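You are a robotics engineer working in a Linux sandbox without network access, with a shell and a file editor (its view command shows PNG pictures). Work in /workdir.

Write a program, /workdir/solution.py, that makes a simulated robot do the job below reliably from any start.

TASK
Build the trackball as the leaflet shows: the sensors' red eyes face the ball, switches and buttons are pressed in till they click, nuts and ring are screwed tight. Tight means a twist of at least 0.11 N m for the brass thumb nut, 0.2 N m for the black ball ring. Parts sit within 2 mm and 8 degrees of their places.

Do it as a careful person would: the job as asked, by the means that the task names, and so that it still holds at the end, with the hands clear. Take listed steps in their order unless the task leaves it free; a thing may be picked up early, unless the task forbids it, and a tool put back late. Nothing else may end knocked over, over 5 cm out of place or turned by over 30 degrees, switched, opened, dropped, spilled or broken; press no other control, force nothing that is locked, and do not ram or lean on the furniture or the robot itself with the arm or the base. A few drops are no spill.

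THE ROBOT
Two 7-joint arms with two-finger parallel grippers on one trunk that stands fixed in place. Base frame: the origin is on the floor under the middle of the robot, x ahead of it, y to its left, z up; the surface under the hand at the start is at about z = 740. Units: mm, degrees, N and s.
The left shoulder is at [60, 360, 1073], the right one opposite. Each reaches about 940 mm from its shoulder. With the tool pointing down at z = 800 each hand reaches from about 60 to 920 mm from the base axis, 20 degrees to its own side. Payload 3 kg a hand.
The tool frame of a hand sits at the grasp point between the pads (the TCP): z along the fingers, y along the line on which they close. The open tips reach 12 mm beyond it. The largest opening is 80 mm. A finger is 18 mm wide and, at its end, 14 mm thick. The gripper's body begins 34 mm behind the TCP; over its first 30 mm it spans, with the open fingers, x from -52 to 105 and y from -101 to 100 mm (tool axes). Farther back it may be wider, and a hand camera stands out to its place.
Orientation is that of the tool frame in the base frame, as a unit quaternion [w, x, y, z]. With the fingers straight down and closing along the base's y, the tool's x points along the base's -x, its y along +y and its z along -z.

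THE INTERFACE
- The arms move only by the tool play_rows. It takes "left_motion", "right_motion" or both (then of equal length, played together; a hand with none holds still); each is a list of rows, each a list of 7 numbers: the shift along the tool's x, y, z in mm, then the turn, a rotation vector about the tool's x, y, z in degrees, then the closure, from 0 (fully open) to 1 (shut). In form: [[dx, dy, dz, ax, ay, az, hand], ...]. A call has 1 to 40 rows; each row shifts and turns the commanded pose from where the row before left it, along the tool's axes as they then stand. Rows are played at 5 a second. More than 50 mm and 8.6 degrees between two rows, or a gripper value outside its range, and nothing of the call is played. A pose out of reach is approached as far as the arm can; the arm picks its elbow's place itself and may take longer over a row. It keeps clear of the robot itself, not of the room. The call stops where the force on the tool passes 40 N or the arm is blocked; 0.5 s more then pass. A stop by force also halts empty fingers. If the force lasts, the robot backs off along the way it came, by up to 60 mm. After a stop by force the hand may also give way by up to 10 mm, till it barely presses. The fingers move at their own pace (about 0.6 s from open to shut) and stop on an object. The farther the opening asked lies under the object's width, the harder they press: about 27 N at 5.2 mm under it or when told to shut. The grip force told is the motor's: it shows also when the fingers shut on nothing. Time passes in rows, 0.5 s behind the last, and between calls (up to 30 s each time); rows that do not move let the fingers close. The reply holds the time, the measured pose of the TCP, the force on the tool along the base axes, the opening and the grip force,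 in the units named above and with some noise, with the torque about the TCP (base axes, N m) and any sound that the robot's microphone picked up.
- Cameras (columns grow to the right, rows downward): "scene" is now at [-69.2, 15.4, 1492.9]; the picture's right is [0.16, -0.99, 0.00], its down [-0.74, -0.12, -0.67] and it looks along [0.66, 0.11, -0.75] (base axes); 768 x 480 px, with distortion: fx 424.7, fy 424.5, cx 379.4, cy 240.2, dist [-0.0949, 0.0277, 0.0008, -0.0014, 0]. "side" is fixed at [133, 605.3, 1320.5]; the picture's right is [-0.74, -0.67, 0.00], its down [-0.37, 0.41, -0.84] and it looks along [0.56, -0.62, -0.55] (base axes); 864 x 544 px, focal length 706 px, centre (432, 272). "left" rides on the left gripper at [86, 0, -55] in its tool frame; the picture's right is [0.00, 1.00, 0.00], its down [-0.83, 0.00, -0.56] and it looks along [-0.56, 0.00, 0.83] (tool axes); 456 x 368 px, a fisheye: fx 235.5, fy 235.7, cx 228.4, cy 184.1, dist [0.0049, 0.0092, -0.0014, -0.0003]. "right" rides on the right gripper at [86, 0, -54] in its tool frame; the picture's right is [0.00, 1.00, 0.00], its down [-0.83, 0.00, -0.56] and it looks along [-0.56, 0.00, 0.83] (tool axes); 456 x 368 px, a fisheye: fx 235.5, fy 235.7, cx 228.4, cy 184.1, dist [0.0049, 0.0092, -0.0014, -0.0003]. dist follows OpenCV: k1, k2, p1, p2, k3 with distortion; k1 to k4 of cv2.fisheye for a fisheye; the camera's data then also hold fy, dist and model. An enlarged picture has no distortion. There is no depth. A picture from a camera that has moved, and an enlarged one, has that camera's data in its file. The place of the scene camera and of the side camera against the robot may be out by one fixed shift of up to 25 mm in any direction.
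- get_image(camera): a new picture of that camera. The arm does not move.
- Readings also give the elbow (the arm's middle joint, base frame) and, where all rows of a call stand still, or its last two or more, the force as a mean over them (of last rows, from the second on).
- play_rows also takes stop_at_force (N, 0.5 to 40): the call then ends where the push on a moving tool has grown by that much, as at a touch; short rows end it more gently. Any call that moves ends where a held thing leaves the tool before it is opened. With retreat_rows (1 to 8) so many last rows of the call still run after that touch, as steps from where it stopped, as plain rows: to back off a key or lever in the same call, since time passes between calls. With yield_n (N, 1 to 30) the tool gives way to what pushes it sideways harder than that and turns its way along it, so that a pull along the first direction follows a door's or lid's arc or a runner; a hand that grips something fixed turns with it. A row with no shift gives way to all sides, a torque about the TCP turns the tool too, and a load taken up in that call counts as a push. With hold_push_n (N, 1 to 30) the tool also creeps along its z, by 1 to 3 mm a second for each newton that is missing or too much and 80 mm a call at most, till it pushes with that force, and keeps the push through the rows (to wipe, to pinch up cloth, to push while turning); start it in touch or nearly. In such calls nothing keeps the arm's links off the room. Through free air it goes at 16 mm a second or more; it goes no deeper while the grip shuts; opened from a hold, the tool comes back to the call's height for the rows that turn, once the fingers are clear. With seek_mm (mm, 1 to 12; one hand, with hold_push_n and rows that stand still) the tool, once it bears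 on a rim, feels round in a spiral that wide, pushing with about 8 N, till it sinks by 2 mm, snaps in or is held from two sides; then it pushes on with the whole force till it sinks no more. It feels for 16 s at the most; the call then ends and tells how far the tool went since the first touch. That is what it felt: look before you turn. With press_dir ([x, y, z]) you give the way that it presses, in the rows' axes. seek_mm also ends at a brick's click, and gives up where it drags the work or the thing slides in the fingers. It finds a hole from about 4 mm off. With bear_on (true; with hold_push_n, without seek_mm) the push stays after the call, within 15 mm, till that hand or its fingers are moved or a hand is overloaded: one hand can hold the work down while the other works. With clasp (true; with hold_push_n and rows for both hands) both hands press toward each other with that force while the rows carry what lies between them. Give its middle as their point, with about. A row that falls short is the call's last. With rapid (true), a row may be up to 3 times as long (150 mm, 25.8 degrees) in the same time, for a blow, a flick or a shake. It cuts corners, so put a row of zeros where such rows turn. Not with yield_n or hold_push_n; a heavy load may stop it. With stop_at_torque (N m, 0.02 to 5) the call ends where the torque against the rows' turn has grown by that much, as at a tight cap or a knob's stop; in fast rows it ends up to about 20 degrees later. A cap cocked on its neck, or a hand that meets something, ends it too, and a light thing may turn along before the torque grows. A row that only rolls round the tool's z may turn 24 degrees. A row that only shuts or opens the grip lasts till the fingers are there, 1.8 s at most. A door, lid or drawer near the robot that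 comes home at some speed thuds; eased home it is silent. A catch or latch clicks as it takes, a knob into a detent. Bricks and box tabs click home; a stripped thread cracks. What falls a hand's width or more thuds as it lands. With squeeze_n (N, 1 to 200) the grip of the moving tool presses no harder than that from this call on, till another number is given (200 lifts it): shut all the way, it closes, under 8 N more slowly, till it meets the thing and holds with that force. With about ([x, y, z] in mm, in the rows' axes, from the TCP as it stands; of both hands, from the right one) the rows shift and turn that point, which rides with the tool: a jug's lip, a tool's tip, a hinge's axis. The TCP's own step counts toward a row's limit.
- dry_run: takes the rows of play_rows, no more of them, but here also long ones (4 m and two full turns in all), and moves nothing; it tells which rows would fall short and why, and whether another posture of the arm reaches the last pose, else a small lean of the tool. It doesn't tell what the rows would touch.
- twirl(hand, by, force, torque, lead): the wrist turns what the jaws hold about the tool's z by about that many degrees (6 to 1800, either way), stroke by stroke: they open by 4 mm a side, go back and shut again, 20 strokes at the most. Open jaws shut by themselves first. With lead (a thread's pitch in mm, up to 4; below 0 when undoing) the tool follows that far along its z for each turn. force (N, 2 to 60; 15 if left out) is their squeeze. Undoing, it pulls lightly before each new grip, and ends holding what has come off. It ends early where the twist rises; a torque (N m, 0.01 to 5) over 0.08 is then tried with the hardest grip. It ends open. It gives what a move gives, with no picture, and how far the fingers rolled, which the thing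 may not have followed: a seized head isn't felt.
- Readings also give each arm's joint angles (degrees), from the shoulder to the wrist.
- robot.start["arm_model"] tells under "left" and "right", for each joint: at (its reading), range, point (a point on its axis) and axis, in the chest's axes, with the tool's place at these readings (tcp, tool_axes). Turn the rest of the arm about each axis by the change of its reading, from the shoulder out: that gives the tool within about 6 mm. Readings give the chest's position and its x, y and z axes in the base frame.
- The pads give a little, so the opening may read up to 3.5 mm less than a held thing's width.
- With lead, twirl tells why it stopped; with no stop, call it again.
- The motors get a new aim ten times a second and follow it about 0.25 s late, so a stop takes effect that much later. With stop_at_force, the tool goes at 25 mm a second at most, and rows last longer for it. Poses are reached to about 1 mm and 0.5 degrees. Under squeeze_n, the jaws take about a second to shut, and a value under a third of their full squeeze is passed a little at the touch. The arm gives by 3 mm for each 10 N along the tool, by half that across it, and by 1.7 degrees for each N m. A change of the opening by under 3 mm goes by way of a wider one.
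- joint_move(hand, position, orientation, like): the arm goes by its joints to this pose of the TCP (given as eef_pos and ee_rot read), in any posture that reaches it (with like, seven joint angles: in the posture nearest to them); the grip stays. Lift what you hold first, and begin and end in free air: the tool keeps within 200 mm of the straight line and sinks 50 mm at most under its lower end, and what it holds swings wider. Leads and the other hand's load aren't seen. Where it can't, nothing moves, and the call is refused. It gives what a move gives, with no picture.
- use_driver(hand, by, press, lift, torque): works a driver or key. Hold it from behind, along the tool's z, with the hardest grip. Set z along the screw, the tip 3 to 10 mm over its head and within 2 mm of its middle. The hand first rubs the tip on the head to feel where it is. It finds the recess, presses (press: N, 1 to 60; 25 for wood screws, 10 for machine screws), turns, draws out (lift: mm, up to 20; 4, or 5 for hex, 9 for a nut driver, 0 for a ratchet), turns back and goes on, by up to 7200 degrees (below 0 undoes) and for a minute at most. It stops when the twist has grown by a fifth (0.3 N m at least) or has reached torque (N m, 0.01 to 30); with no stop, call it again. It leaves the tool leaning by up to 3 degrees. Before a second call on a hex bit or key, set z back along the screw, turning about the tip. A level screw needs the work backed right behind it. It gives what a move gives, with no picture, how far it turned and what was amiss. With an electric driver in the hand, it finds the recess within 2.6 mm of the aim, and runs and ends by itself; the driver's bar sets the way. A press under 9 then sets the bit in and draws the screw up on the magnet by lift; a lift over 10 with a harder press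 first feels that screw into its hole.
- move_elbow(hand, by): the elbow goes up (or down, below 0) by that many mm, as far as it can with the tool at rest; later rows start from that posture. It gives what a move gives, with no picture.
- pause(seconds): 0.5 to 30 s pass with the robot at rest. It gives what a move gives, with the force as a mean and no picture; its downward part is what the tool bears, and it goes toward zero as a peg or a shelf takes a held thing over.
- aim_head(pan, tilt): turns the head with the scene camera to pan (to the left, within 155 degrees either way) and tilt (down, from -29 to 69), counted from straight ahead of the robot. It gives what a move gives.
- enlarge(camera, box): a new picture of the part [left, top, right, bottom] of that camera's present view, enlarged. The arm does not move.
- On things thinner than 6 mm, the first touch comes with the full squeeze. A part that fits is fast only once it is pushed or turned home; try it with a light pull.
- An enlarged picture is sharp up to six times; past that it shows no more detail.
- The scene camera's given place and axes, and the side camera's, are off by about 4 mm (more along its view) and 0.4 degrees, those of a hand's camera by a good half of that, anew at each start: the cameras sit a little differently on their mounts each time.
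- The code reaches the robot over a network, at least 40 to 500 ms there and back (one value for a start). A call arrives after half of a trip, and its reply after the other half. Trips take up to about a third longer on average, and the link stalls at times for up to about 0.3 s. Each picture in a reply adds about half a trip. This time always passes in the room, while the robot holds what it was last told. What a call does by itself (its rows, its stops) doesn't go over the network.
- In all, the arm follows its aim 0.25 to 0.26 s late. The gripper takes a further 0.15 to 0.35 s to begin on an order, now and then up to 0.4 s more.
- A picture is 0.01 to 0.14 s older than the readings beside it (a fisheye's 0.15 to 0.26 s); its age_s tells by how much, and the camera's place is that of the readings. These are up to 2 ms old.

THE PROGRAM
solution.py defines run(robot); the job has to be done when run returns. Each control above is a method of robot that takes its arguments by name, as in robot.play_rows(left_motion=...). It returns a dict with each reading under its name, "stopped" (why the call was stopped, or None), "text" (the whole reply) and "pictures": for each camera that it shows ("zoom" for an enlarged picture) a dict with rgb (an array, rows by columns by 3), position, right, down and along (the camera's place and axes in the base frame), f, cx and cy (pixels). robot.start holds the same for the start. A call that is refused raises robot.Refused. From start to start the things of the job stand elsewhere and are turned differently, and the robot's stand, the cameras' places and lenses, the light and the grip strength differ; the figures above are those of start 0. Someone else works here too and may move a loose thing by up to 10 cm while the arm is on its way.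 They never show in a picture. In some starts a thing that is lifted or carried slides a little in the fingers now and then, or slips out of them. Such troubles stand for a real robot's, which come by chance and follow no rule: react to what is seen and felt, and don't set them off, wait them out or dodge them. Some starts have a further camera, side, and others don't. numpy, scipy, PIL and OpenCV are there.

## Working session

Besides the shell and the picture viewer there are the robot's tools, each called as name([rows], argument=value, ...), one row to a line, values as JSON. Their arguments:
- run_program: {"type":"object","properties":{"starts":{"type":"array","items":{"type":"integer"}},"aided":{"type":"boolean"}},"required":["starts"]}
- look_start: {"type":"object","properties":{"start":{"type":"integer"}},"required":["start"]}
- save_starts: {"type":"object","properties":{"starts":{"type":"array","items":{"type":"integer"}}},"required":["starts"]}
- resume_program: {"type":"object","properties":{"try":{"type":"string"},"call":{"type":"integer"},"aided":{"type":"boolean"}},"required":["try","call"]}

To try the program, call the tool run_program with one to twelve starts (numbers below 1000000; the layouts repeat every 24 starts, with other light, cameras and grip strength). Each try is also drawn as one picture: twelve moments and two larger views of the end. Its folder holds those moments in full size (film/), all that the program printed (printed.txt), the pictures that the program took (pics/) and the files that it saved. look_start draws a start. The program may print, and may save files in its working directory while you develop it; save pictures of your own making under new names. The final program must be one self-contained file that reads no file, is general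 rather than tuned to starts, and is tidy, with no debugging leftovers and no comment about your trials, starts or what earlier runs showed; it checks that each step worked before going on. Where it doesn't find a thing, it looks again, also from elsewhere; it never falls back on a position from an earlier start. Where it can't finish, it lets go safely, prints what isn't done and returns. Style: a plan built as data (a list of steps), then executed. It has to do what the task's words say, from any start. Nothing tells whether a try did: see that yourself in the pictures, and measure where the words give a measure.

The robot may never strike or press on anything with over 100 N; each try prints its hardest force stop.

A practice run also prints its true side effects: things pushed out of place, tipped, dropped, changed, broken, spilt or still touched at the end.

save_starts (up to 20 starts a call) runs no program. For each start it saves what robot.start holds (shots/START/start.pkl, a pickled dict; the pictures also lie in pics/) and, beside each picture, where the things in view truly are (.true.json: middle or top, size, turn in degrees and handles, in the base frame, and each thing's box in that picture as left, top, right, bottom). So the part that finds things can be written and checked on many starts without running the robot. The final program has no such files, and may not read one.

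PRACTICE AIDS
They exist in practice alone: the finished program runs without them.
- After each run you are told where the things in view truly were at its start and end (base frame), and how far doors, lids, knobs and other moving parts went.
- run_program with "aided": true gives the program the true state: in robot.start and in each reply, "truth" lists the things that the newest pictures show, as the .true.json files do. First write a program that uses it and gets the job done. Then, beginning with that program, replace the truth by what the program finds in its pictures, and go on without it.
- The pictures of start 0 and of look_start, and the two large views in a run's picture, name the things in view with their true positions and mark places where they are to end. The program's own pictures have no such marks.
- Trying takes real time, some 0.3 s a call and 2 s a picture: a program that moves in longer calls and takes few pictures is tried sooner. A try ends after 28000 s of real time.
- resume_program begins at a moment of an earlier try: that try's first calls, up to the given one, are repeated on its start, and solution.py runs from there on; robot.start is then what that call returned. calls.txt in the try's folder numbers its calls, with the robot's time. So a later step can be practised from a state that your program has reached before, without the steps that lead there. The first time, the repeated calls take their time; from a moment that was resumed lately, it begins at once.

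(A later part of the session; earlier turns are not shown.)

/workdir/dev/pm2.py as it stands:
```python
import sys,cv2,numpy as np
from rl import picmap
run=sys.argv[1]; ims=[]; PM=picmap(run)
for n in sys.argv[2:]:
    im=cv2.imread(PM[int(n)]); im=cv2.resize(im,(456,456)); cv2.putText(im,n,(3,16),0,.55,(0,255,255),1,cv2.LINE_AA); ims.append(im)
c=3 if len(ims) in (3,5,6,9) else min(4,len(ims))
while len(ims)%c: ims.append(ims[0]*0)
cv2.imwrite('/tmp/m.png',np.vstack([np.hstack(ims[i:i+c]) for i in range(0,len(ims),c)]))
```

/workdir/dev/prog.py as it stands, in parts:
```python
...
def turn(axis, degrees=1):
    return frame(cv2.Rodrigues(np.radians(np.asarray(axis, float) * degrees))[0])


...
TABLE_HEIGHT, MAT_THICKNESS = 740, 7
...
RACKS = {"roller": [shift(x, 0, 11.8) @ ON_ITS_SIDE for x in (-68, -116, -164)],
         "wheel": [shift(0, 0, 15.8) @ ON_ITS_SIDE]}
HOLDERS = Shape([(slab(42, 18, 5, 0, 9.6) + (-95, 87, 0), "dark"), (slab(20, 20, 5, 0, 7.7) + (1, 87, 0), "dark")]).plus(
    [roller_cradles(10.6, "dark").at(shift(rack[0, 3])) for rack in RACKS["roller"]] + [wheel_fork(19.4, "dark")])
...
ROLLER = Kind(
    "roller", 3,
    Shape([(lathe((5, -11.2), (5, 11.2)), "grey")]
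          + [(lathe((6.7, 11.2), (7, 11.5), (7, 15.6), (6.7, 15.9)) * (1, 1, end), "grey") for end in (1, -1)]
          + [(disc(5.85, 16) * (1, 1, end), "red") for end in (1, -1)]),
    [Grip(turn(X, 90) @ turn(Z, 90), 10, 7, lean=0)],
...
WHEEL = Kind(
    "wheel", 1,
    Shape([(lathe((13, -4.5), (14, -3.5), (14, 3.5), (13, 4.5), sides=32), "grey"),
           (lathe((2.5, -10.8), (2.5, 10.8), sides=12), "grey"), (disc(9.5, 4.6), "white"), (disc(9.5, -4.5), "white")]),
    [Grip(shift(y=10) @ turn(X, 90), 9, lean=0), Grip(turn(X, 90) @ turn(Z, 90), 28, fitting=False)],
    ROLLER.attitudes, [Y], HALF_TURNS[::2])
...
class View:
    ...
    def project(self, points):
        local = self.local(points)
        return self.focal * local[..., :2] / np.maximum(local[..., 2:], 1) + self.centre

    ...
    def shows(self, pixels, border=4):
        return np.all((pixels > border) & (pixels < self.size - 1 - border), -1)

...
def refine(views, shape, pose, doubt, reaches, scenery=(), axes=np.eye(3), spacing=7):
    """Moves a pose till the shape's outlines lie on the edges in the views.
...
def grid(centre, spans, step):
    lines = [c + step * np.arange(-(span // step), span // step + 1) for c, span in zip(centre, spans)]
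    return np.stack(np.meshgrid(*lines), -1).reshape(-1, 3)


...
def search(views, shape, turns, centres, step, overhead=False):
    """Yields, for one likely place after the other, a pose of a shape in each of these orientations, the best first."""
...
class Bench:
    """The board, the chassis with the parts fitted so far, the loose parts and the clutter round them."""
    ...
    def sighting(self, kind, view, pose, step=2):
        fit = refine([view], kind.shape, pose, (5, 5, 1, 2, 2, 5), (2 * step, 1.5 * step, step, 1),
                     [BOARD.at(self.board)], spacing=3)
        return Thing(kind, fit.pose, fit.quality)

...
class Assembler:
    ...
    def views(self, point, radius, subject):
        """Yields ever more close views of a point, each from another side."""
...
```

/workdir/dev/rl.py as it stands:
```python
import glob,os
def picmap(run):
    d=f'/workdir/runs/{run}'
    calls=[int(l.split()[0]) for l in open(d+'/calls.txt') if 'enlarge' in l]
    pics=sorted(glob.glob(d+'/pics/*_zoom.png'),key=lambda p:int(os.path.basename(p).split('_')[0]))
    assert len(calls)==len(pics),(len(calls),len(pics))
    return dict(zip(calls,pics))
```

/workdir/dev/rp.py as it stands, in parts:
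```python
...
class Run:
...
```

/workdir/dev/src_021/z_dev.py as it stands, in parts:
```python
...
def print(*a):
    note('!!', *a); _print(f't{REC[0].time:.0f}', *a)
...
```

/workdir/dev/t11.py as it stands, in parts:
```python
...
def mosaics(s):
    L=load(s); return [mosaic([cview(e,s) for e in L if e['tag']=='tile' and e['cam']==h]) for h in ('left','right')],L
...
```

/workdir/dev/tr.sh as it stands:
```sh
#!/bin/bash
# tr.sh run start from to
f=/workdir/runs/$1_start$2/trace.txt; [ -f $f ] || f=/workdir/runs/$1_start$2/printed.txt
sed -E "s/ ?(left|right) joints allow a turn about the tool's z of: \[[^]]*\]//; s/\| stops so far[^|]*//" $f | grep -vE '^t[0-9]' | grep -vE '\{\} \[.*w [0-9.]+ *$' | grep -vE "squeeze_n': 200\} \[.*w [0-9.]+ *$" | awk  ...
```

View /tmp/m.png

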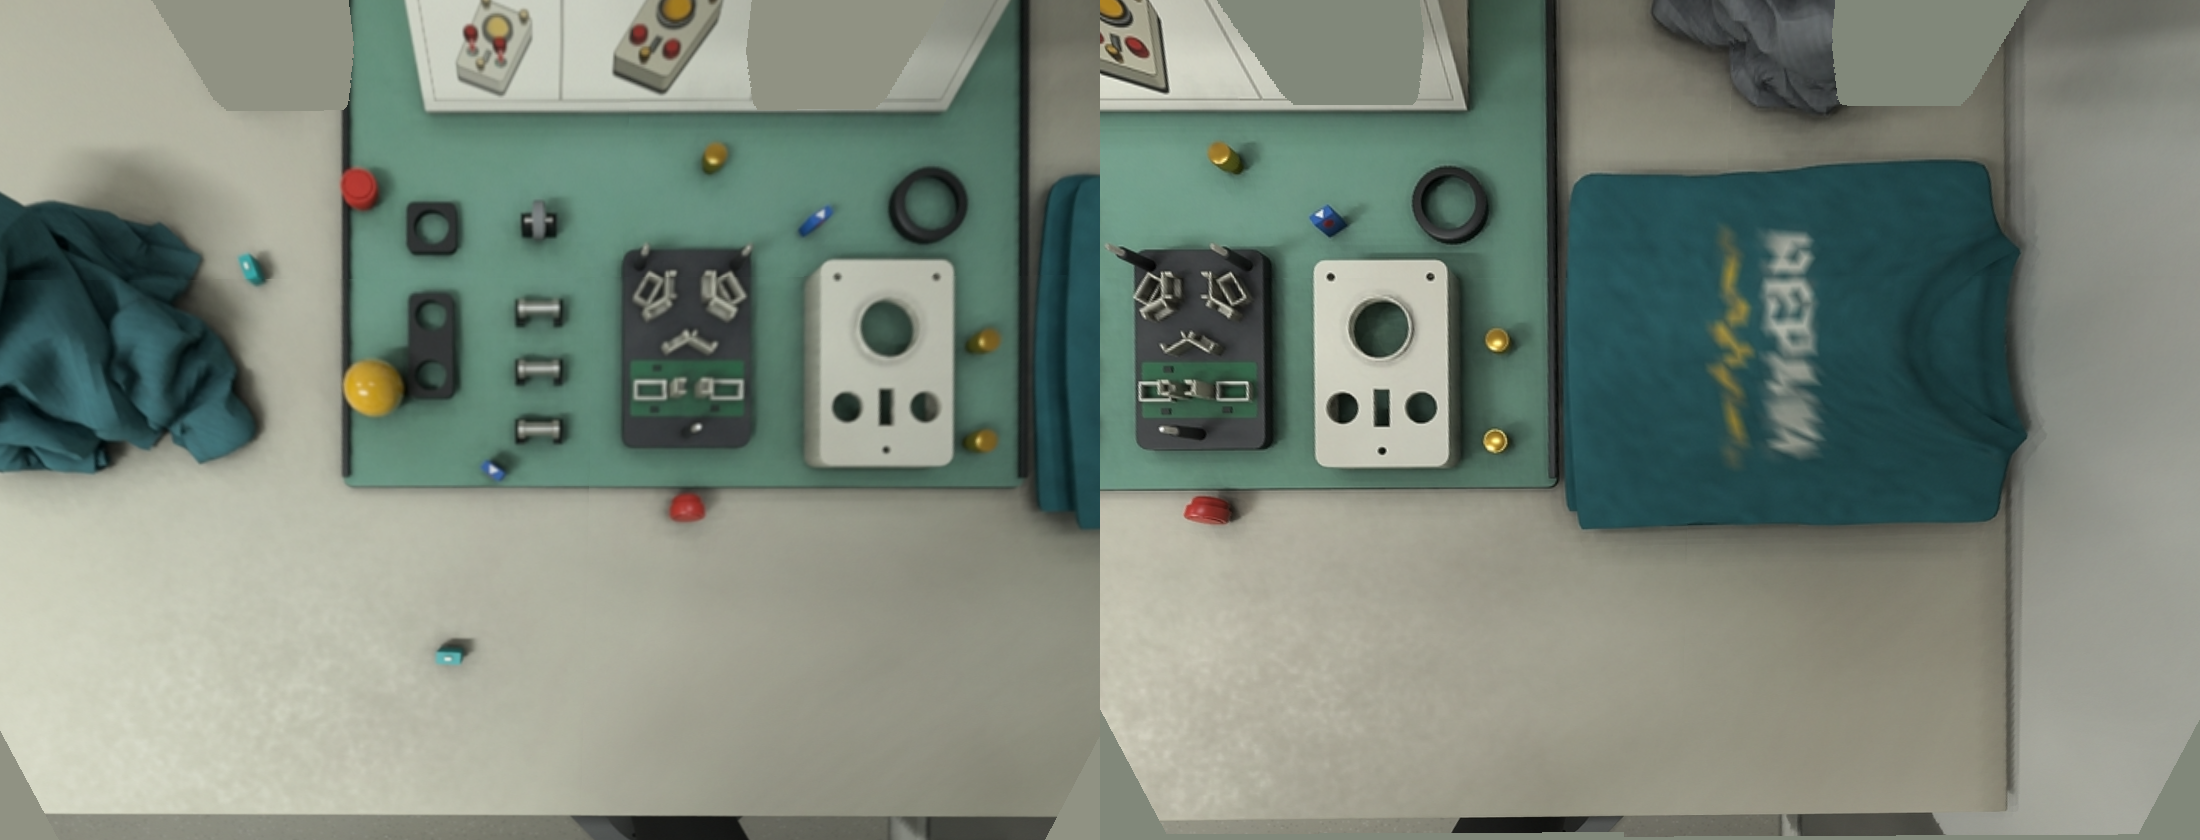

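```bash
cd /workdir/dev; cat > t37.py <<'E'
from rp import *
import sys,re
from multiprocessing import Pool
def one(s):
    r=Run(s); out=[]
    for l in open(f'/workdir/runs/{s}/trace.txt'):
        m=re.match(r'\[(\d+) t\d+\] stock ',l)
        if not m: continue
        n=int(m[1]); views=[v for v,_ in r.mosaics(n)]
        centres = grid((720, 100, TABLE_HEIGHT + MAT_THICKNESS), (250, 400, 0), 4)
        t0=time.time(); F=[]
        for v in views:
            near=centres[v.shows(v.project(centres),60)]
            for k,poses in enumerate(islice(search([v], HOLDERS, [turn(Z, a) for a in range(-45, 46, 3)], near, 4, overhead=True),2)):
                F.append(refine(views[::-1], HOLDERS, poses[0], (10, 10, 0.1, 0.02, 0.02, 3), (5, 4, 2, 1.5)))
        f=max(F,key=lambda f:f.merit); b=Bench(); b.board=f.pose
        T=[t for e in r.log[n-8:n+1] if isinstance(e[2],dict) for t in e[2].get('truth',[])]
        line=f'{s} {n} {time.time()-t0:.1f}s '+' '.join('%.2f/%d'%(x.quality,x.total) for x in F)+' | '
        for kind in (WHEEL,ROLLER):
            for rack in RACKS[kind.name]:
                p=b.board@rack; there=any(kind.name in t['name'] and norm(t['centre']-p[:3,3])<8 for t in T)
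                line+=(' +' if there else ' -')+'/'.join('%.2f'%b.sighting(kind,v,p).score for v in views)
        out.append(line)
    return out
with Pool(2) as p:
    for o in p.imap(one,sys.argv[1:]): print('\n'.join(o),flush=True)
E
python3 t37.py 022_start{24,25,26,27,28,29,30,31,32,33,34,35}
```

```text
022_start24 12 0.4s 0.68/291 0.13/338 0.37/291 0.14/231 |  +0.72/0.92 +0.80/0.79 +0.79/0.78 +0.80/0.74
022_start24 482 0.4s 0.77/290 0.09/169 0.76/290 0.11/338 |  -0.23/0.12 -0.25/0.28 -0.29/0.23 -0.25/0.37
022_start25 12 0.4s 0.61/295 0.15/168 0.61/295 0.08/340 |  +0.60/0.90 +0.54/0.69 +0.58/0.79 +0.78/0.73
022_start26 12 0.4s 0.68/291 0.18/350 0.69/291 0.07/338 |  +0.61/0.81 +0.76/0.78 +0.81/0.77 +0.82/0.76
022_start26 439 0.4s 0.77/289 0.17/172 0.77/289 0.05/337 |  -0.22/0.12 -0.21/0.20 -0.18/0.14 -0.17/0.14
022_start27 12 0.4s 0.59/343 0.17/156 0.45/341 0.10/294 |  +0.70/0.81 +0.79/0.63 +0.85/0.64 +0.81/0.66
022_start27 231 0.4s 0.76/343 0.13/156 0.75/343 0.10/291 |  -0.18/0.10 -0.28/0.28 -0.33/0.27 -0.23/0.42
022_start28 12 0.4s 0.68/294 0.13/161 0.68/294 0.07/351 |  +0.64/0.88 +0.69/0.70 +0.76/0.72 +0.82/0.71
022_start29 12 0.4s 0.70/343 0.23/229 0.70/343 0.19/328 |  +0.87/0.85 +0.71/0.67 +0.74/0.62 +0.75/0.77
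022_start30 12 0.5s 0.72/343 0.11/328 0.72/343 0.10/331 |  +0.81/0.76 +0.69/0.36 +0.71/0.56 +0.83/0.62
022_start31 12 0.4s 0.66/149 0.08/339 0.06/342 0.13/335 |  +0.69/0.00 +0.74/0.00 +0.80/0.00 +0.91/0.00
022_start32 12 0.4s 0.67/342 0.07/170 0.67/342 0.18/321 |  +0.74/0.78 +0.77/0.73 +0.72/0.33 +0.83/0.79
022_start32 283 0.5s 0.70/342 0.09/155 0.70/342 0.08/340 |  -0.12/0.25 -0.26/0.20 -0.29/0.31 -0.21/0.33
022_start32 321 0.4s 0.83/345 0.10/177 0.83/345 0.11/348 |  -0.07/0.26 -0.25/0.27 -0.24/0.24 -0.25/0.28
022_start32 512 0.4s 0.70/342 0.11/155 0.71/342 0.07/335 |  -0.12/0.13 -0.26/0.19 -0.23/0.37 -0.25/0.33
022_start33 12 0.4s 0.56/152 0.13/341 0.11/344 0.12/358 |  +0.62/0.00 +0.59/0.00 +0.67/0.00 +0.82/0.00
022_start33 22 0.4s 0.56/152 0.11/337 0.12/351 0.15/347 |  +0.56/0.00 +0.40/0.00 +0.71/0.00 +0.84/0.00
022_start33 206 0.4s 0.70/152 0.09/340 0.10/349 0.12/349 |  +0.66/0.00 -0.13/0.00 -0.11/0.00 -0.13/0.00
022_start33 533 0.4s 0.74/152 0.13/346 0.06/343 0.12/357 |  -0.22/0.00 -0.15/0.00 -0.13/0.00 -0.16/0.00
022_start34 12 0.5s 0.33/342 0.12/156 0.71/343 0.09/292 |  +0.72/0.88 +0.81/0.70 +0.89/0.69 +0.87/0.78
022_start35 12 0.4s 0.75/343 0.20/209 0.74/343 0.16/322 |  +0.70/0.84 +0.85/0.67 +0.85/0.74 +0.87/0.66
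022_start35 49 0.4s 0.54/343 0.20/200 0.71/343 0.18/315 |  +0.72/0.84 -0.33/0.11 +0.83/0.79 +0.83/0.80
022_start35 59 0.4s 0.78/348 0.16/278 0.78/348 0.09/346 |  +0.83/0.71 -0.28/0.11 +0.81/0.71 +0.82/0.80
022_start35 69 0.4s 0.74/323 0.21/164 0.72/322 0.13/276 |  +0.91/0.80 -0.14/0.14 +0.81/0.70 +0.75/0.75
022_start35 79 0.4s 0.59/343 0.21/201 0.77/343 0.16/318 |  +0.77/0.83 -0.37/0.14 +0.83/0.79 +0.87/0.72
022_start35 89 0.4s 0.71/350 0.13/178 0.71/350 0.11/345 |  +0.83/0.64 -0.22/0.11 +0.83/0.67 +0.80/0.80
```

```bash
cd /workdir/dev; ./tr.sh 022 33 430 560 200 | grep -vE 'rolled|hold_push|squeeze'; echo; echo; ./tr.sh 022 32 260 330 220 | grep -vE 'rolled|hold_push|squeeze'; ./tr.sh 022 32 480 520 220 | grep -vE 'rolled|hold_push|squeeze'
```

```text
[432 t734]      r {'stop_at_force': 4} [680.8, -78.7, 766.6] F [-0.6, 1.2, 0.8] Tz 0.0 w 16.9 stopped in row 8 (right hand): the force 
[434 t737]   put down [680.96 -78.74 756.15]
[439 t745]   recognise nut 2 q0.96 [680.7  -78.34 755.58] tilt 1
[440 t745]   grasp right c104 [680.81 -78.26 767.07] tilt1 wind-2 w18 op34 direct False
[444 t756]      r {'stop_at_force': 6} [679.7, -78.2, 766.7] F [-0.8, -0.6, -0.3] Tz 0.02 w 34.1 
[447 t758]   load True q0.95 [-0.12 -0.18 10.8 ] w 16.6 tilt 0.7
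[450 t764]      r {'stop_at_force': 4} [680.9, -79.3, 766.8] F [-1.4, 0.0, 0.9] Tz -0.04 w 16.6 stopped in row 9 (right hand): the force 
[452 t766]   put down [681.06 -79.18 756.  ]
[456 t773]   recognise nut 2 q0.96 [680.64 -79.05 755.87] tilt 1
[457 t773]   grasp right c102 [680.72 -78.98 767.37] tilt1 wind-148 w18 op34 direct False
[461 t783]      r {'stop_at_force': 6} [680.4, -79.9, 766.6] F [0.6, -0.1, 0.7] Tz -0.02 w 33.6 
[464 t785]   load True q0.96 [ 1.1  -0.19 10.22] w 16.6 tilt 0.2
[467 t790]      r {'stop_at_force': 4} [683.1, -80.9, 766.5] F [0.2, -0.9, 0.5] Tz -0.02 w 16.5 stopped in row 9 (right hand): the force 
[469 t793]   put down [682.6  -79.99 756.28]
[473 t801]   recognise nut 2 q0.96 [682.37 -80.48 755.62] tilt 1
[474 t801]   grasp right c102 [682.5  -80.38 767.11] tilt1 wind12 w18 op34 direct False
[478 t808]      r {'stop_at_force': 6} [683.2, -80.7, 769.9] F [0.2, 0.9, 0.9] Tz -0.01 w 33.6 
[481 t811]   load True q0.90 [-0.2  -0.2  13.84] w 16.5 tilt 0.9
[484 t816]      r {'stop_at_force': 4} [681.8, -80.0, 769.9] F [0.8, -0.2, -0.8] Tz -0.01 w 16.5 stopped in row 8 (right hand): the force 
[486 t818]   put down [681.99 -79.74 756.06]
[490 t826]   recognise nut 2 q0.96 [682.83 -80.69 755.61] tilt 1
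[491 t826]   grasp right c102 [682.93 -80.69 767.11] tilt1 wind-144 w18 op34 direct False
[495 t835]      r {'stop_at_force': 6} [681.5, -81.8, 767.1] F [-0.4, 0.7, -0.6] Tz 0.01 w 33.5 
[498 t838]   load True q0.93 [ 0.57 -0.17 11.36] w 16.6 tilt 0.6
[501 t842]      r {'stop_at_force': 4} [682.6, -80.3, 767.7] F [0.2, -0.1, -0.6] Tz -0.01 w 16.6 stopped in row 8 (right hand): the force 
[503 t845]   put down [682.35 -79.83 756.34]
[507 t853]   recognise nut 2 q0.96 [682.37 -80.2  755.41] tilt 1
[508 t853]   grasp right c102 [682.45 -80.08 766.91] tilt1 wind3 w18 op34 direct False
[512 t861]      r {'stop_at_force': 6} [681.5, -80.6, 766.8] F [-0.3, -0.1, 0.3] Tz 0.01 w 33.7 
[515 t864]   load True q0.93 [-0.96 -0.15 10.75] w 16.7 tilt 0.5
[518 t868]      r {'stop_at_force': 4} [681.1, -79.9, 766.6] F [-1.1, -0.6, 3.2] Tz -0.01 w 16.7 
[520 t871]   put down [681.45 -79.07 755.84]
[520 t871] !! thumb nut 2: the nut can't be brought into a grip that fits
[520 t871] == recover thumb nut 2
[533 t884] stock True [678.63 121.22 759.42   0.    -0.     0.59] [('ball', 652, 368, 0.9), ('ring', 803, -79, 0.95), ('button', 558, 117, 0.98), ('button', 811, 381, 0.69), ('nut', 608, -111, 0.95), 
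[533 t884] == fit thumb nut 2
[541 t904]   recognise nut 2 q0.96 [681.23 -79.07 755.18] tilt 0
[542 t904]   grasp right c102 [681.27 -79.04 766.68] tilt0 wind14 w18 op34 direct False
[546 t913]      r {'stop_at_force': 6} [681.1, -79.5, 766.3] F [0.9, 0.6, 0.4] Tz -0.02 w 33.7 
[549 t916]   load True q0.92 [-0.32 -0.13 10.43] w 16.6 tilt 0.7
[552 t921]      r {'stop_at_force': 4} [683.1, -80.4, 766.5] F [0.1, -0.4, 0.9] Tz 0.01 w 16.6 stopped in row 9 (right hand): the force 
[554 t924]   put down [683.29 -79.99 756.08]
[558 t931]   recognise nut 2 q0.96 [682.77 -79.66 755.38] tilt 1
[559 t931]   grasp right c102 [682.89 -79.54 766.87] tilt1 wind-142 w18 op34 direct False


[265 t405]   recognise nut 2 q0.95 [ 736.89 -116.74  756.22] tilt 0
[266 t405]   grasp right c1 [ 736.92 -116.78  767.72] tilt0 wind-94 w18 op34 direct True
[270 t412]      r {'stop_at_force': 6} [734.6, -116.6, 767.6] F [0.8, -0.5, -0.5] Tz 0.01 w 33.9 
[271 t413] !! thumb nut 1: the fingers shut to 0.1 mm on the nut
[271 t413] == recover thumb nut 1
[283 t424] stock True [633.23 -79.41 759.41  -0.    -0.     0.12] [('ball', 661, 197, 0.94), ('ring', 760, -266, 0.66), ('button', 510, 175, 0.96), ('button', 745, 175, 0.84), ('nut', 732, -211, 0.9), ('nut', 768, -189, 
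[283 t424] == fit thumb nut 1
[289 t440]   recognise nut 2 q0.95 [ 731.09 -209.52  756.14] tilt 90
[293 t448]   recognise nut 2 q0.95 [ 764.12 -189.73  756.45] tilt 0
[299 t458]   recognise ring 2 q0.83 [ 760.05 -265.86  752.68] tilt 1
[300 t458]   grasp right c206 [ 731.66 -215.03  767.19] tilt44 wind-130 w18 op24 direct False
[305 t470]      r {'stop_at_force': 6} [729.5, -216.1, 768.2] F [-0.2, -0.4, 2.5] Tz -0.01 w 24.7 
[307 t472] !! thumb nut 1: the nut is no longer in the fingers
[307 t472] == recover thumb nut 1
[321 t486] stock True [633.04 -79.98 759.39   0.     0.    -0.01] [('ball', 662, 198, 0.81), ('ring', 760, -266, 0.55), ('button', 510, 176, 0.96), ('button', 745, 176, 0.67), ('nut', 783, -101, 0.67), ('nut', 764, -190,
[321 t486] == fit thumb nut 1
[328 t504]   recognise nut 2 q0.92 [ 764.17 -189.58  756.46] tilt 1
[480 t826]   load True q0.79 [-3.65 -0.52  3.42] w 16.6 tilt 88.6
[484 t833]      r {'stop_at_force': 4} [457.0, -182.9, 754.7] F [-0.3, 0.7, 0.1] Tz -0.03 w 16.6 stopped in row 9 (right hand): the force 
[486 t836]   put down [ 457.54 -180.49  750.31]
[490 t843]   recognise nut 2 q0.96 [ 457.2  -179.96  749.43] tilt 90
[491 t843]   grasp right c154 [ 457.01 -185.2   756.81] tilt36 wind19 w18 op34 direct False
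[493 t852]     elbow {'hand': 'right', 'by': 150} [247.6, -352.9, 1343.4] right hand out of reach, approached as far as the arm can: row 1
[496 t855]      r {'stop_at_force': 6} [457.6, -184.8, 756.2] F [-0.6, -0.3, -0.3] Tz -0.06 w 33.9 stopped in row 9 (right hand): the force 
[498 t858] !! thumb nut 3: the nut is no longer in the fingers
[498 t858] == recover thumb nut 3
[512 t871] stock True [633.94 -77.57 759.4    0.     0.    -0.03] [('ball', 661, 198, 0.94), ('ring', 760, -266, 0.67), ('button', 509, 176, 0.96), ('button', 745, 177, 0.83), ('nut', 447, -216, 0.94)]
[512 t871] == fit thumb nut 3
[518 t889]   recognise nut 2 q0.88 [ 445.13 -215.94  749.29] tilt 90
[519 t889]   grasp right c156 [ 447.19 -210.58  753.55] tilt48 wind3 w18 op34 direct False
```

```bash
cd /workdir/dev; cat > t38.py <<'E'
from rp import *
import sys
r=Run(sys.argv[1]); h=sys.argv[2]; name=sys.argv[5]
for n in range(int(sys.argv[3]),int(sys.argv[4])+1):
    e=r.log[n]; rep=e[2]
    if not isinstance(rep,dict): print(n,rep); continue
    k={a:(len(b) if 'motion' in a else b) for a,b in e[1].items()}
    T=[(np.round(t['centre']).astype(int).tolist(),t['tilt']) for t in rep.get('truth',[]) if name in t['name']]
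    x=' | '.join(x for x in rep['text'].split('\n') if not x.startswith(('left_', 'right_', 'chest', 'head', 'time', 'truth', 'left joints', 'right joints', 'stops so far')))
    print(n,e[0],k,rep.get('time'),rep.get(h+'_eef_pos'),'w',rep.get(h+'_width'),'g',rep.get(h+'_grasp_force'),'F',rep.get(h+'_force'),T,x[:140])
E
python3 t38.py 022_start32 right 265 272 nut; python3 t38.py 022_start32 right 301 309 nut;  python3 t38.py 022_start32 right 476 500 nut; python3 pm2.py 022_start32 265 268 303 490 494 480
```

```text
265 enlarge {'camera': 'right', 'box': [182, 129, 281, 209]} None None w None g None F None [([737, -117, 756], 0), ([764, -190, 756], 0), ([777, -102, 756], 0)] 4.45 times; it has an f, cx and cy of its own
266 dry_run {'right_motion': 3} None None w None g None F None [([737, -117, 756], 0), ([764, -190, 756], 0), ([777, -102, 756], 0)] every row is in reach
267 play_rows {'right_motion': 6} 408.7 [737.8, -116.4, 799.3] w 33.9 g 0.0 F [1.0, -0.8, -0.5] [([737, -117, 756], 0), ([764, -190, 756], 0), ([777, -102, 756], 0)] 
268 enlarge {'camera': 'right', 'box': [180, 169, 280, 249]} None None w None g None F None [([737, -117, 756], 0), ([764, -190, 756], 0), ([777, -102, 756], 0)] 4.37 times; it has an f, cx and cy of its own
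269 play_rows {'right_motion': 1} 409.6 [738.3, -117.1, 785.4] w 33.9 g 0.0 F [-0.7, 0.2, 1.5] [([735, -161, 757], 11), ([764, -190, 756], 0), ([777, -102, 756], 0)] 
270 play_rows {'right_motion': 9, 'stop_at_force': 6} 411.9 [734.6, -116.6, 767.6] w 33.9 g 0.0 F [0.8, -0.5, -0.5] [([731, -210, 756], 90), ([764, -190, 756], 0), ([777, -102, 756], 0)] 
271 play_rows {'right_motion': 1, 'squeeze_n': 200} 413.1 [734.5, -116.7, 767.5] w 0.1 g 20.6 F [-0.1, 0.1, 0.8] [([731, -210, 756], 90), ([764, -190, 756], 0), ([777, -102, 756], 0)] 
272 play_rows {'right_motion': 1, 'squeeze_n': 200} 414.3 [734.5, -116.7, 767.5] w 4.0 g 0.0 F [0.0, -0.5, 0.5] [([731, -210, 756], 90), ([764, -190, 756], 0), ([777, -102, 756], 0)] 
301 play_rows {'right_motion': 24} 465.2 [734.8, -215.2, 799.5] w 24.7 g 0.0 F [0.4, 0.7, 0.1] [([731, -210, 756], 90), ([764, -190, 756], 0), ([777, -102, 756], 0)] 
302 play_rows {'right_motion': 3} 466.4 [731.1, -214.9, 799.8] w 24.7 g 0.0 F [0.7, -0.3, -0.6] [([731, -210, 756], 90), ([764, -190, 756], 0), ([777, -102, 756], 0)] 
303 enlarge {'camera': 'right', 'box': [168, 214, 259, 287]} None None w None g None F None [([731, -210, 756], 90), ([764, -190, 756], 0), ([777, -102, 756], 0)] 4.61 times; it has an f, cx and cy of its own
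304 play_rows {'right_motion': 1} 467.4 [731.3, -216.1, 785.0] w 24.7 g 0.1 F [0.5, 0.2, 0.3] [([731, -210, 756], 90), ([764, -190, 756], 0), ([777, -102, 756], 0)] 
305 play_rows {'right_motion': 9, 'stop_at_force': 6} 469.7 [729.5, -216.1, 768.2] w 24.7 g 0.0 F [-0.2, -0.4, 2.5] [([731, -210, 756], 90), ([764, -190, 756], 0), ([777, -102, 756], 0)] 
306 play_rows {'right_motion': 1, 'squeeze_n': 200} 470.9 [729.6, -216.4, 767.7] w 16.2 g 26.7 F [0.9, -0.9, 1.2] [([731, -210, 756], 90), ([764, -190, 756], 0), ([777, -102, 756], 0)] 
307 play_rows {'right_motion': 5} 472.4 [729.5, -216.1, 803.1] w 0.1 g 17.9 F [-0.1, -0.3, 0.5] [([753, -204, 756], 90), ([764, -190, 756], 0), ([777, -102, 756], 0)] 
308 play_rows {'right_motion': 1, 'squeeze_n': 200} 473.9 [729.6, -216.2, 803.0] w 3.9 g 0.0 F [0.7, 0.0, -0.1] [([753, -204, 756], 90), ([764, -190, 756], 0), ([777, -102, 756], 0)] 
309 play_rows {'right_motion': 3} 475.1 [728.1, -218.1, 853.1] w 3.9 g 0.0 F [0.0, -0.4, -0.6] [([753, -204, 756], 90), ([764, -190, 756], 0), ([777, -102, 756], 0)] 
476 play_rows {'right_motion': 1} 820.8 [753.8, -206.8, 780.4] w 33.7 g 0.0 F [-0.2, 0.1, 0.5] [([752, -204, 756], 90), ([699, -40, 794], 0), ([566, -78, 794], 0)] 
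477 play_rows {'right_motion': 10, 'stop_at_force': 6} 823.3 [753.6, -205.1, 761.7] w 34.0 g 0.2 F [-0.3, -0.6, 2.3] [([752, -204, 756], 90), ([699, -40, 794], 0), ([566, -78, 794], 0)] 
478 play_rows {'right_motion': 1, 'squeeze_n': 200} 824.5 [753.4, -204.8, 761.7] w 16.6 g 25.4 F [-0.4, 0.1, 3.5] [([753, -202, 756], 90), ([699, -40, 794], 0), ([566, -78, 794], 0)] 
479 play_rows {'right_motion': 5} 826.0 [753.3, -205.8, 795.4] w 16.6 g 26.2 F [-0.4, 0.9, -0.7] [([752, -204, 790], 90), ([699, -40, 794], 0), ([566, -78, 794], 0)] 
480 enlarge {'camera': 'right', 'box': [171, 225, 293, 323]} None None w None g None F None [([752, -204, 790], 90), ([699, -40, 794], 0), ([566, -78, 794], 0)] 3.22 times; it has an f, cx and cy of its own
481 dry_run {'right_motion': 6} None None w None g None F None [([752, -204, 790], 90), ([699, -40, 794], 0), ([566, -78, 794], 0)] every row is in reach
482 play_rows {'right_motion': 12} 829.7 [455.6, -185.5, 765.2] w 16.6 g 26.2 F [0.3, -0.6, 0.3] [([456, -183, 760], 95), ([699, -40, 794], 0), ([566, -78, 794], 0)] 
483 play_rows {'right_motion': 3} 830.8 [456.7, -182.5, 769.2] w 16.6 g 25.8 F [-0.4, 0.0, -0.2] [([457, -180, 764], 95), ([699, -40, 794], 0), ([566, -78, 794], 0)] 
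484 play_rows {'right_motion': 9, 'stop_at_force': 4} 833.3 [457.0, -182.9, 754.7] w 16.6 g 26.3 F [-0.3, 0.7, 0.1] [([457, -180, 750], 95), ([699, -40, 794], 0), ([566, -78, 794], 0)] stopped in row 9 (right hand): the force on the tool changed by as much as was asked; the commanded pose now lies on the row's line, as far 
485 play_rows {'right_motion': 1, 'squeeze_n': 200} 834.4 [457.0, -182.9, 754.6] w 28.5 g 0.1 F [0.7, 0.8, -0.9] [([457, -180, 749], 90), ([699, -40, 794], 0), ([566, -78, 794], 0)] 
486 play_rows {'right_motion': 3} 835.6 [457.6, -181.6, 798.9] w 28.5 g 0.0 F [-0.2, -0.2, -0.3] [([457, -180, 749], 90), ([699, -40, 794], 0), ([566, -78, 794], 0)] 
487 play_rows {'right_motion': 7} 838.2 [456.8, -181.8, 835.7] w 59.6 g 0.1 F [0.8, 0.4, 0.3] [([457, -180, 749], 90), ([699, -40, 794], 0), ([566, -78, 794], 0)] 
488 enlarge {'camera': 'right', 'box': [181, 131, 279, 211]} None None w None g None F None [([457, -180, 749], 90), ([699, -40, 794], 0), ([566, -78, 794], 0)] 4.51 times; it has an f, cx and cy of its own
489 play_rows {'right_motion': 20} 843.0 [458.2, -178.7, 837.4] w 59.6 g 0.0 F [0.9, 0.4, 0.2] [([457, -180, 749], 90), ([699, -40, 794], 0), ([566, -78, 794], 0)] 
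490 enlarge {'camera': 'right', 'box': [179, 129, 276, 207]} None None w None g None F None [([457, -180, 749], 90), ([699, -40, 794], 0), ([566, -78, 794], 0)] 4.56 times; it has an f, cx and cy of its own
491 dry_run {'right_motion': 9} None None w None g None F None [([457, -180, 749], 90), ([699, -40, 794], 0), ([566, -78, 794], 0)] every row is in reach
492 play_rows {'right_motion': 22} 849.6 [457.0, -185.5, 788.7] w 33.9 g 0.1 F [-0.5, -0.5, 0.7] [([457, -180, 749], 90), ([699, -40, 794], 0), ([566, -78, 794], 0)] 
493 move_elbow {'hand': 'right', 'by': 150} 851.6 [456.6, -185.3, 788.9] w 33.9 g 0.1 F [-0.2, 0.3, 0.1] [([457, -180, 749], 90), ([699, -40, 794], 0), ([566, -78, 794], 0)] right hand out of reach, approached as far as the arm can: row 1
494 enlarge {'camera': 'right', 'box': [173, 143, 288, 237]} None None w None g None F None [([457, -180, 749], 90), ([699, -40, 794], 0), ([566, -78, 794], 0)] 3.82 times; it has an f, cx and cy of its own
495 play_rows {'right_motion': 1} 852.5 [456.3, -185.4, 774.3] w 33.9 g 0.1 F [-0.7, -0.5, -0.1] [([457, -180, 749], 90), ([699, -40, 794], 0), ([566, -78, 794], 0)] 
496 play_rows {'right_motion': 9, 'stop_at_force': 6} 855.2 [457.6, -184.8, 756.2] w 33.9 g 0.0 F [-0.6, -0.3, -0.3] [([457, -180, 749], 90), ([699, -40, 794], 0), ([566, -78, 794], 0)] stopped in row 9 (right hand): the force on the tool changed by as much as was asked; the commanded pose now lies on the row's line, as far 
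497 play_rows {'right_motion': 1, 'squeeze_n': 200} 856.4 [457.5, -184.8, 756.1] w 17.2 g 25.8 F [-0.3, -0.1, 0.7] [([458, -180, 749], 90), ([699, -40, 794], 0), ([566, -78, 794], 0)] 
498 play_rows {'right_motion': 5} 858.0 [454.8, -184.5, 790.7] w 0.1 g 20.7 F [-0.4, 0.6, -0.5] [([445, -216, 749], 90), ([699, -40, 794], 0), ([566, -78, 794], 0)] 
499 play_rows {'right_motion': 1, 'squeeze_n': 200} 859.1 [454.8, -184.5, 790.6] w 4.0 g 0.1 F [-0.2, -0.6, -0.2] [([445, -216, 749], 90), ([699, -40, 794], 0), ([566, -78, 794], 0)] 
500 play_rows {'right_motion': 3} 860.3 [457.0, -184.7, 843.3] w 4.0 g 0.1 F [-0.1, -0.5, 0.8] [([445, -216, 749], 90), ([699, -40, 794], 0), ([566, -78, 794], 0)] 
```

View /tmp/m.png

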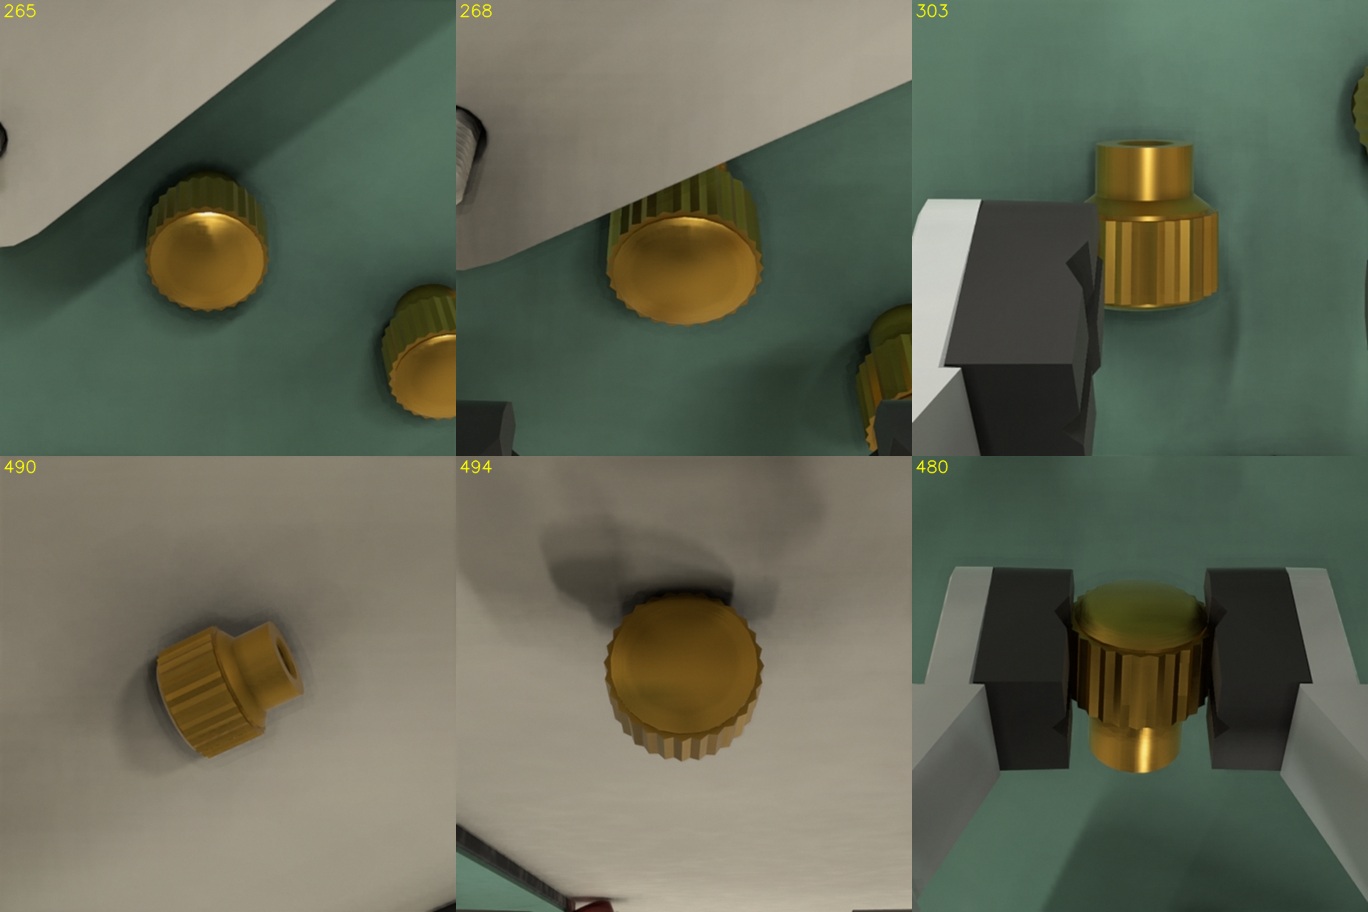

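```bash
cd /workdir/dev; python3 t38.py 022_start35 left 16 40 roller | cut -c1-260; grep -h -A6 'direct False' /workdir/runs/02[12]_start*/trace.txt | grep -E 'grasp|load|!!' | cut -c1-130 | grep -v 'tilt[01] ' | grep -A1 'direct False' | grep -v '^--' | paste - - | sed -E 's/\[[0-9]+ t[0-9]+\] +//g' | cut -c1-200 | head -70
```

```text
16 enlarge {'camera': 'left', 'box': [173, 132, 285, 222]} None None w None g None F None [([568, 38, 759], 11), ([616, 38, 759], 11), ([664, 38, 759], 11)] 3.93 times; it has an f, cx and cy of its own
17 play_rows {'left_motion': 20} 31.7 [665.7, 38.1, 844.7] w 59.9 g 0.1 F [0.4, -0.5, -0.1] [([568, 38, 759], 11), ([616, 38, 759], 11), ([664, 38, 759], 11)] 
18 enlarge {'camera': 'left', 'box': [174, 129, 285, 219]} None None w None g None F None [([568, 38, 759], 11), ([616, 38, 759], 11), ([664, 38, 759], 11)] 3.96 times; it has an f, cx and cy of its own
19 dry_run {'left_motion': 3} None None w None g None F None [([568, 38, 759], 11), ([616, 38, 759], 11), ([664, 38, 759], 11)] every row is in reach
20 play_rows {'left_motion': 6} 35.7 [666.3, 36.7, 798.8] w 25.8 g 0.0 F [0.2, 0.3, 1.1] [([568, 38, 759], 11), ([616, 38, 759], 11), ([664, 38, 759], 11)] 
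21 enlarge {'camera': 'left', 'box': [166, 171, 284, 266]} None None w None g None F None [([568, 38, 759], 11), ([616, 38, 759], 11), ([664, 38, 759], 11)] 3.63 times; it has an f, cx and cy of its own
22 play_rows {'left_motion': 1} 37.4 [663.1, 37.3, 783.6] w 25.8 g 0.0 F [-0.2, 0.2, 0.2] [([568, 38, 759], 11), ([616, 38, 759], 11), ([664, 38, 759], 11)] 
23 play_rows {'left_motion': 9, 'stop_at_force': 6} 40.0 [663.5, 39.1, 763.5] w 25.8 g 0.1 F [0.6, -0.3, -0.1] [([568, 38, 759], 11), ([616, 38, 759], 11), ([664, 38, 759], 11)] 
24 play_rows {'left_motion': 1, 'squeeze_n': 200} 41.8 [663.4, 39.2, 763.5] w 8.8 g 21.7 F [-0.2, -0.7, 0.3] [([568, 38, 759], 11), ([616, 38, 759], 11), ([663, 38, 759], 15)] 
25 play_rows {'left_motion': 5} 43.6 [663.6, 39.3, 799.0] w 8.8 g 21.7 F [0.1, 0.1, -0.9] [([568, 38, 759], 11), ([616, 38, 759], 11), ([663, 38, 794], 16)] 
26 enlarge {'camera': 'left', 'box': [159, 221, 299, 334]} None None w None g None F None [([568, 38, 759], 11), ([616, 38, 759], 11), ([663, 38, 794], 16)] 2.72 times; it has an f, cx and cy of its own
27 play_rows {'left_motion': 7} 46.5 [679.1, -76.2, 815.4] w 8.8 g 22.1 F [-0.2, 0.5, -0.8] [([568, 38, 759], 11), ([616, 38, 759], 11), ([679, -77, 811], 16)] 
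28 enlarge {'camera': 'left', 'box': [159, 221, 298, 333]} None None w None g None F None [([568, 38, 759], 11), ([616, 38, 759], 11), ([679, -77, 811], 16)] 2.75 times; it has an f, cx and cy of its own
29 enlarge {'camera': 'left', 'box': [101, 116, 354, 320]} None None w None g None F None [([568, 38, 759], 11), ([616, 38, 759], 11), ([679, -77, 811], 16)] 1.43 times; it has an f, cx and cy of its own
30 play_rows {'left_motion': 1} 48.7 [680.0, -78.8, 815.9] w 8.8 g 22.7 F [-0.6, 0.6, -0.3] [([568, 38, 759], 11), ([616, 38, 759], 11), ([680, -80, 811], 16)] 
31 play_rows {'left_motion': 8, 'stop_at_force': 6} 51.2 [679.6, -80.1, 788.3] w 8.8 g 22.4 F [0.5, -0.2, -0.8] [([568, 38, 759], 11), ([616, 38, 759], 11), ([679, -81, 783], 16)] 
32 enlarge {'camera': 'left', 'box': [159, 221, 298, 333]} None None w None g None F None [([568, 38, 759], 11), ([616, 38, 759], 11), ([680, -81, 783], 16)] 2.75 times; it has an f, cx and cy of its own
33 enlarge {'camera': 'left', 'box': [114, 157, 343, 342]} None None w None g None F None [([568, 38, 759], 11), ([616, 38, 759], 11), ([680, -81, 784], 16)] 1.53 times; it has an f, cx and cy of its own
34 play_rows {'left_motion': 10, 'stop_at_force': 5} 55.0 [679.1, -78.6, 773.7] w 8.8 g 22.1 F [-0.5, -2.5, 2.9] [([568, 38, 759], 11), ([616, 38, 759], 11), ([679, -80, 769], 16)] 
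35 play_rows {'left_motion': 1, 'squeeze_n': 200} 56.9 [679.5, -76.8, 772.2] w 19.7 g 21.6 F [1.3, 2.7, -0.8] [([568, 38, 759], 11), ([616, 38, 759], 11), ([679, -80, 769], 15)] 
36 play_rows {'left_motion': 5} 58.7 [679.2, -77.1, 822.5] w 20.1 g 21.8 F [0.3, -0.8, -6.2] [([568, 38, 759], 11), ([616, 38, 759], 11), ([677, -80, 815], 23)] 
37 enlarge {'camera': 'left', 'box': [136, 135, 319, 283]} None None w None g None F None [([568, 38, 759], 11), ([616, 38, 759], 11), ([677, -81, 815], 23)] 2.22 times; it has an f, cx and cy of its own
38 play_rows {'left_motion': 1, 'squeeze_n': 200} 61.0 [679.2, -77.4, 822.6] w 19.9 g 0.0 F [-0.7, -0.2, 0.3] [([568, 38, 759], 11), ([616, 38, 759], 11), ([677, -77, 777], 16)] 
39 play_rows {'left_motion': 3} 62.5 [679.3, -76.9, 870.9] w 19.9 g 0.1 F [-0.1, -0.6, -0.2] [([568, 38, 759], 11), ([616, 38, 759], 11), ([677, -77, 777], 16)] 
40 play_rows {'left_motion': 17} 67.3 [640.7, 229.7, 1101.6] w 69.8 g 0.0 F [-0.2, 0.4, 0.4] [([568, 38, 759], 11), ([616, 38, 759], 11), ([677, -77, 777], 16)] 
grasp left c117 [648.21  35.95 778.95] tilt11 wind99 w10 op26 direct False	load True q0.84 [ 0.36 -0.01  7.08] w 8.8 tilt 10.9
grasp right c116 [504.99  22.13 758.17] tilt15 wind-90 w28 op44 direct False	load True q0.93 [-2.6   0.02  4.77] w 26.9 tilt 49.1
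grasp left c119 [604.99  53.5  800.98] tilt43 wind81 w28 op44 direct False	load True q0.85 [-2.36  0.04 14.31] w 26.8 tilt 42.5
grasp right c152 [484.67  -7.74 756.53] tilt35 wind-95 w18 op34 direct False	load True q0.94 [-0.81 -0.15  9.44] w 16.3 tilt 89.1
grasp left c436 [662.94  58.8  768.57] tilt30 wind-12 w18 op34 direct False	load True q0.92 [-4.6  -0.01 11.  ] w 17.2 tilt 178.5
grasp right c346 [405.69  45.2  753.74] tilt48 wind71 w8 op24 direct False	load True q0.74 [-1.79 -0.2   5.87] w 7.4 tilt 179.0
grasp right c167 [399.57 148.51 757.36] tilt36 wind-131 w8 op24 direct False	load True q0.88 [-2.74 -0.09 12.34] w 7.3 tilt 89.6
grasp right c116 [504.94  22.13 758.  ] tilt15 wind-90 w28 op44 direct False	load True q0.95 [-2.08 -0.05  5.42] w 26.7 tilt 49.0
grasp right c152 [484.65  -7.79 756.77] tilt36 wind-95 w18 op34 direct False	load True q0.93 [-0.48  0.01  9.77] w 16.6 tilt 88.7
grasp left c304 [501.27  23.42 753.02] tilt6 wind85 w8 op24 direct False	load True q0.86 [ 1.85 -0.11  3.92] w 7.3 tilt 88.9
grasp left c169 [451.24 -60.55 753.92] tilt30 wind137 w8 op24 direct False	load True q0.95 [-5.41 -0.08 10.06] w 7.4 tilt 90.6
grasp right c109 [798.9  -52.86 762.87] tilt6 wind-59 w18 op34 direct False	load True q0.85 [ 0.79 -0.21  6.31] w 16.9 tilt 0.2
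grasp left c106 [782.78  25.35 762.58] tilt6 wind51 w18 op34 direct False	load True q0.94 [1.5  0.13 5.14] w 16.6 tilt 0.7
grasp right c138 [802.85 -45.94 767.6 ] tilt30 wind85 w8 op24 direct False	load True q0.96 [-2.83  0.06 10.32] w 7.5 tilt 0.6
grasp right c126 [ 805.1  -150.31  767.66] tilt25 wind-39 w18 op28 direct False	load True q0.77 [4.   0.05 8.53] w 17.4 tilt 4.3
grasp right c111 [804.81 -94.54 762.77] tilt6 wind-68 w18 op34 direct False	load True q0.94 [-0.33 -0.1   4.36] w 16.8 tilt 0.3
grasp left c110 [798.64  85.43 762.6 ] tilt6 wind43 w18 op34 direct False	load True q0.95 [ 0.66 -0.11  6.08] w 16.6 tilt 0.1
grasp left c295 [498.37 218.16 757.33] tilt2 wind-119 w28 op44 direct False	load True q0.88 [ 3.17 -0.02  2.38] w 26.6 tilt 89.2
grasp right c155 [449.41 169.09 755.84] tilt49 wind65 w28 op44 direct False	load True q0.75 [0.75 0.06 7.17] w 26.7 tilt 90.0
grasp right c175 [ 494.24 -127.08  753.93] tilt30 wind-102 w18 op28 direct False	load True q0.97 [-2.28 -0.02 13.86] w 17.0 tilt 90.0
grasp right c206 [ 731.66 -215.03  767.19] tilt44 wind-130 w18 op24 direct False	!! thumb nut 1: the nut is no longer in the fingers
grasp right c320 [ 753.87 -206.2   761.18] tilt24 wind56 w18 op34 direct False	load True q0.79 [-3.65 -0.52  3.42] w 16.6 tilt 88.6
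grasp right c154 [ 457.01 -185.2   756.81] tilt36 wind19 w18 op34 direct False	!! thumb nut 3: the nut is no longer in the fingers
grasp right c156 [ 447.19 -210.58  753.55] tilt48 wind3 w18 op34 direct False	load True q0.93 [1.07 0.14 9.86] w 16.4 tilt 89.2
grasp left c110 [783.64  18.01 768.95] tilt12 wind-77 w18 op34 direct False	load True q0.91 [-1.32 -0.14 10.54] w 17.3 tilt 2.0
grasp left c111 [833.35  99.63 762.92] tilt12 wind47 w18 op34 direct False	load True q0.85 [ 2.41 -0.02  7.3 ] w 16.8 tilt 0.3
grasp right c125 [800.2  -75.54 760.49] tilt6 wind-102 w58 op74 direct False	load True q0.74 [ 0.75 -0.09  7.2 ] w 57.9 tilt 0.3
grasp left c124 [550.99 118.46 757.66] tilt24 wind70 w28 op44 direct False	load True q0.86 [-2.61 -0.04  5.89] w 26.7 tilt 70.2
grasp right c147 [795.72 -42.74 761.11] tilt6 wind-77 w16 op32 direct False	load False q0.26 [-0.38  0.    2.5 ] w 7.3 tilt 0.7
```

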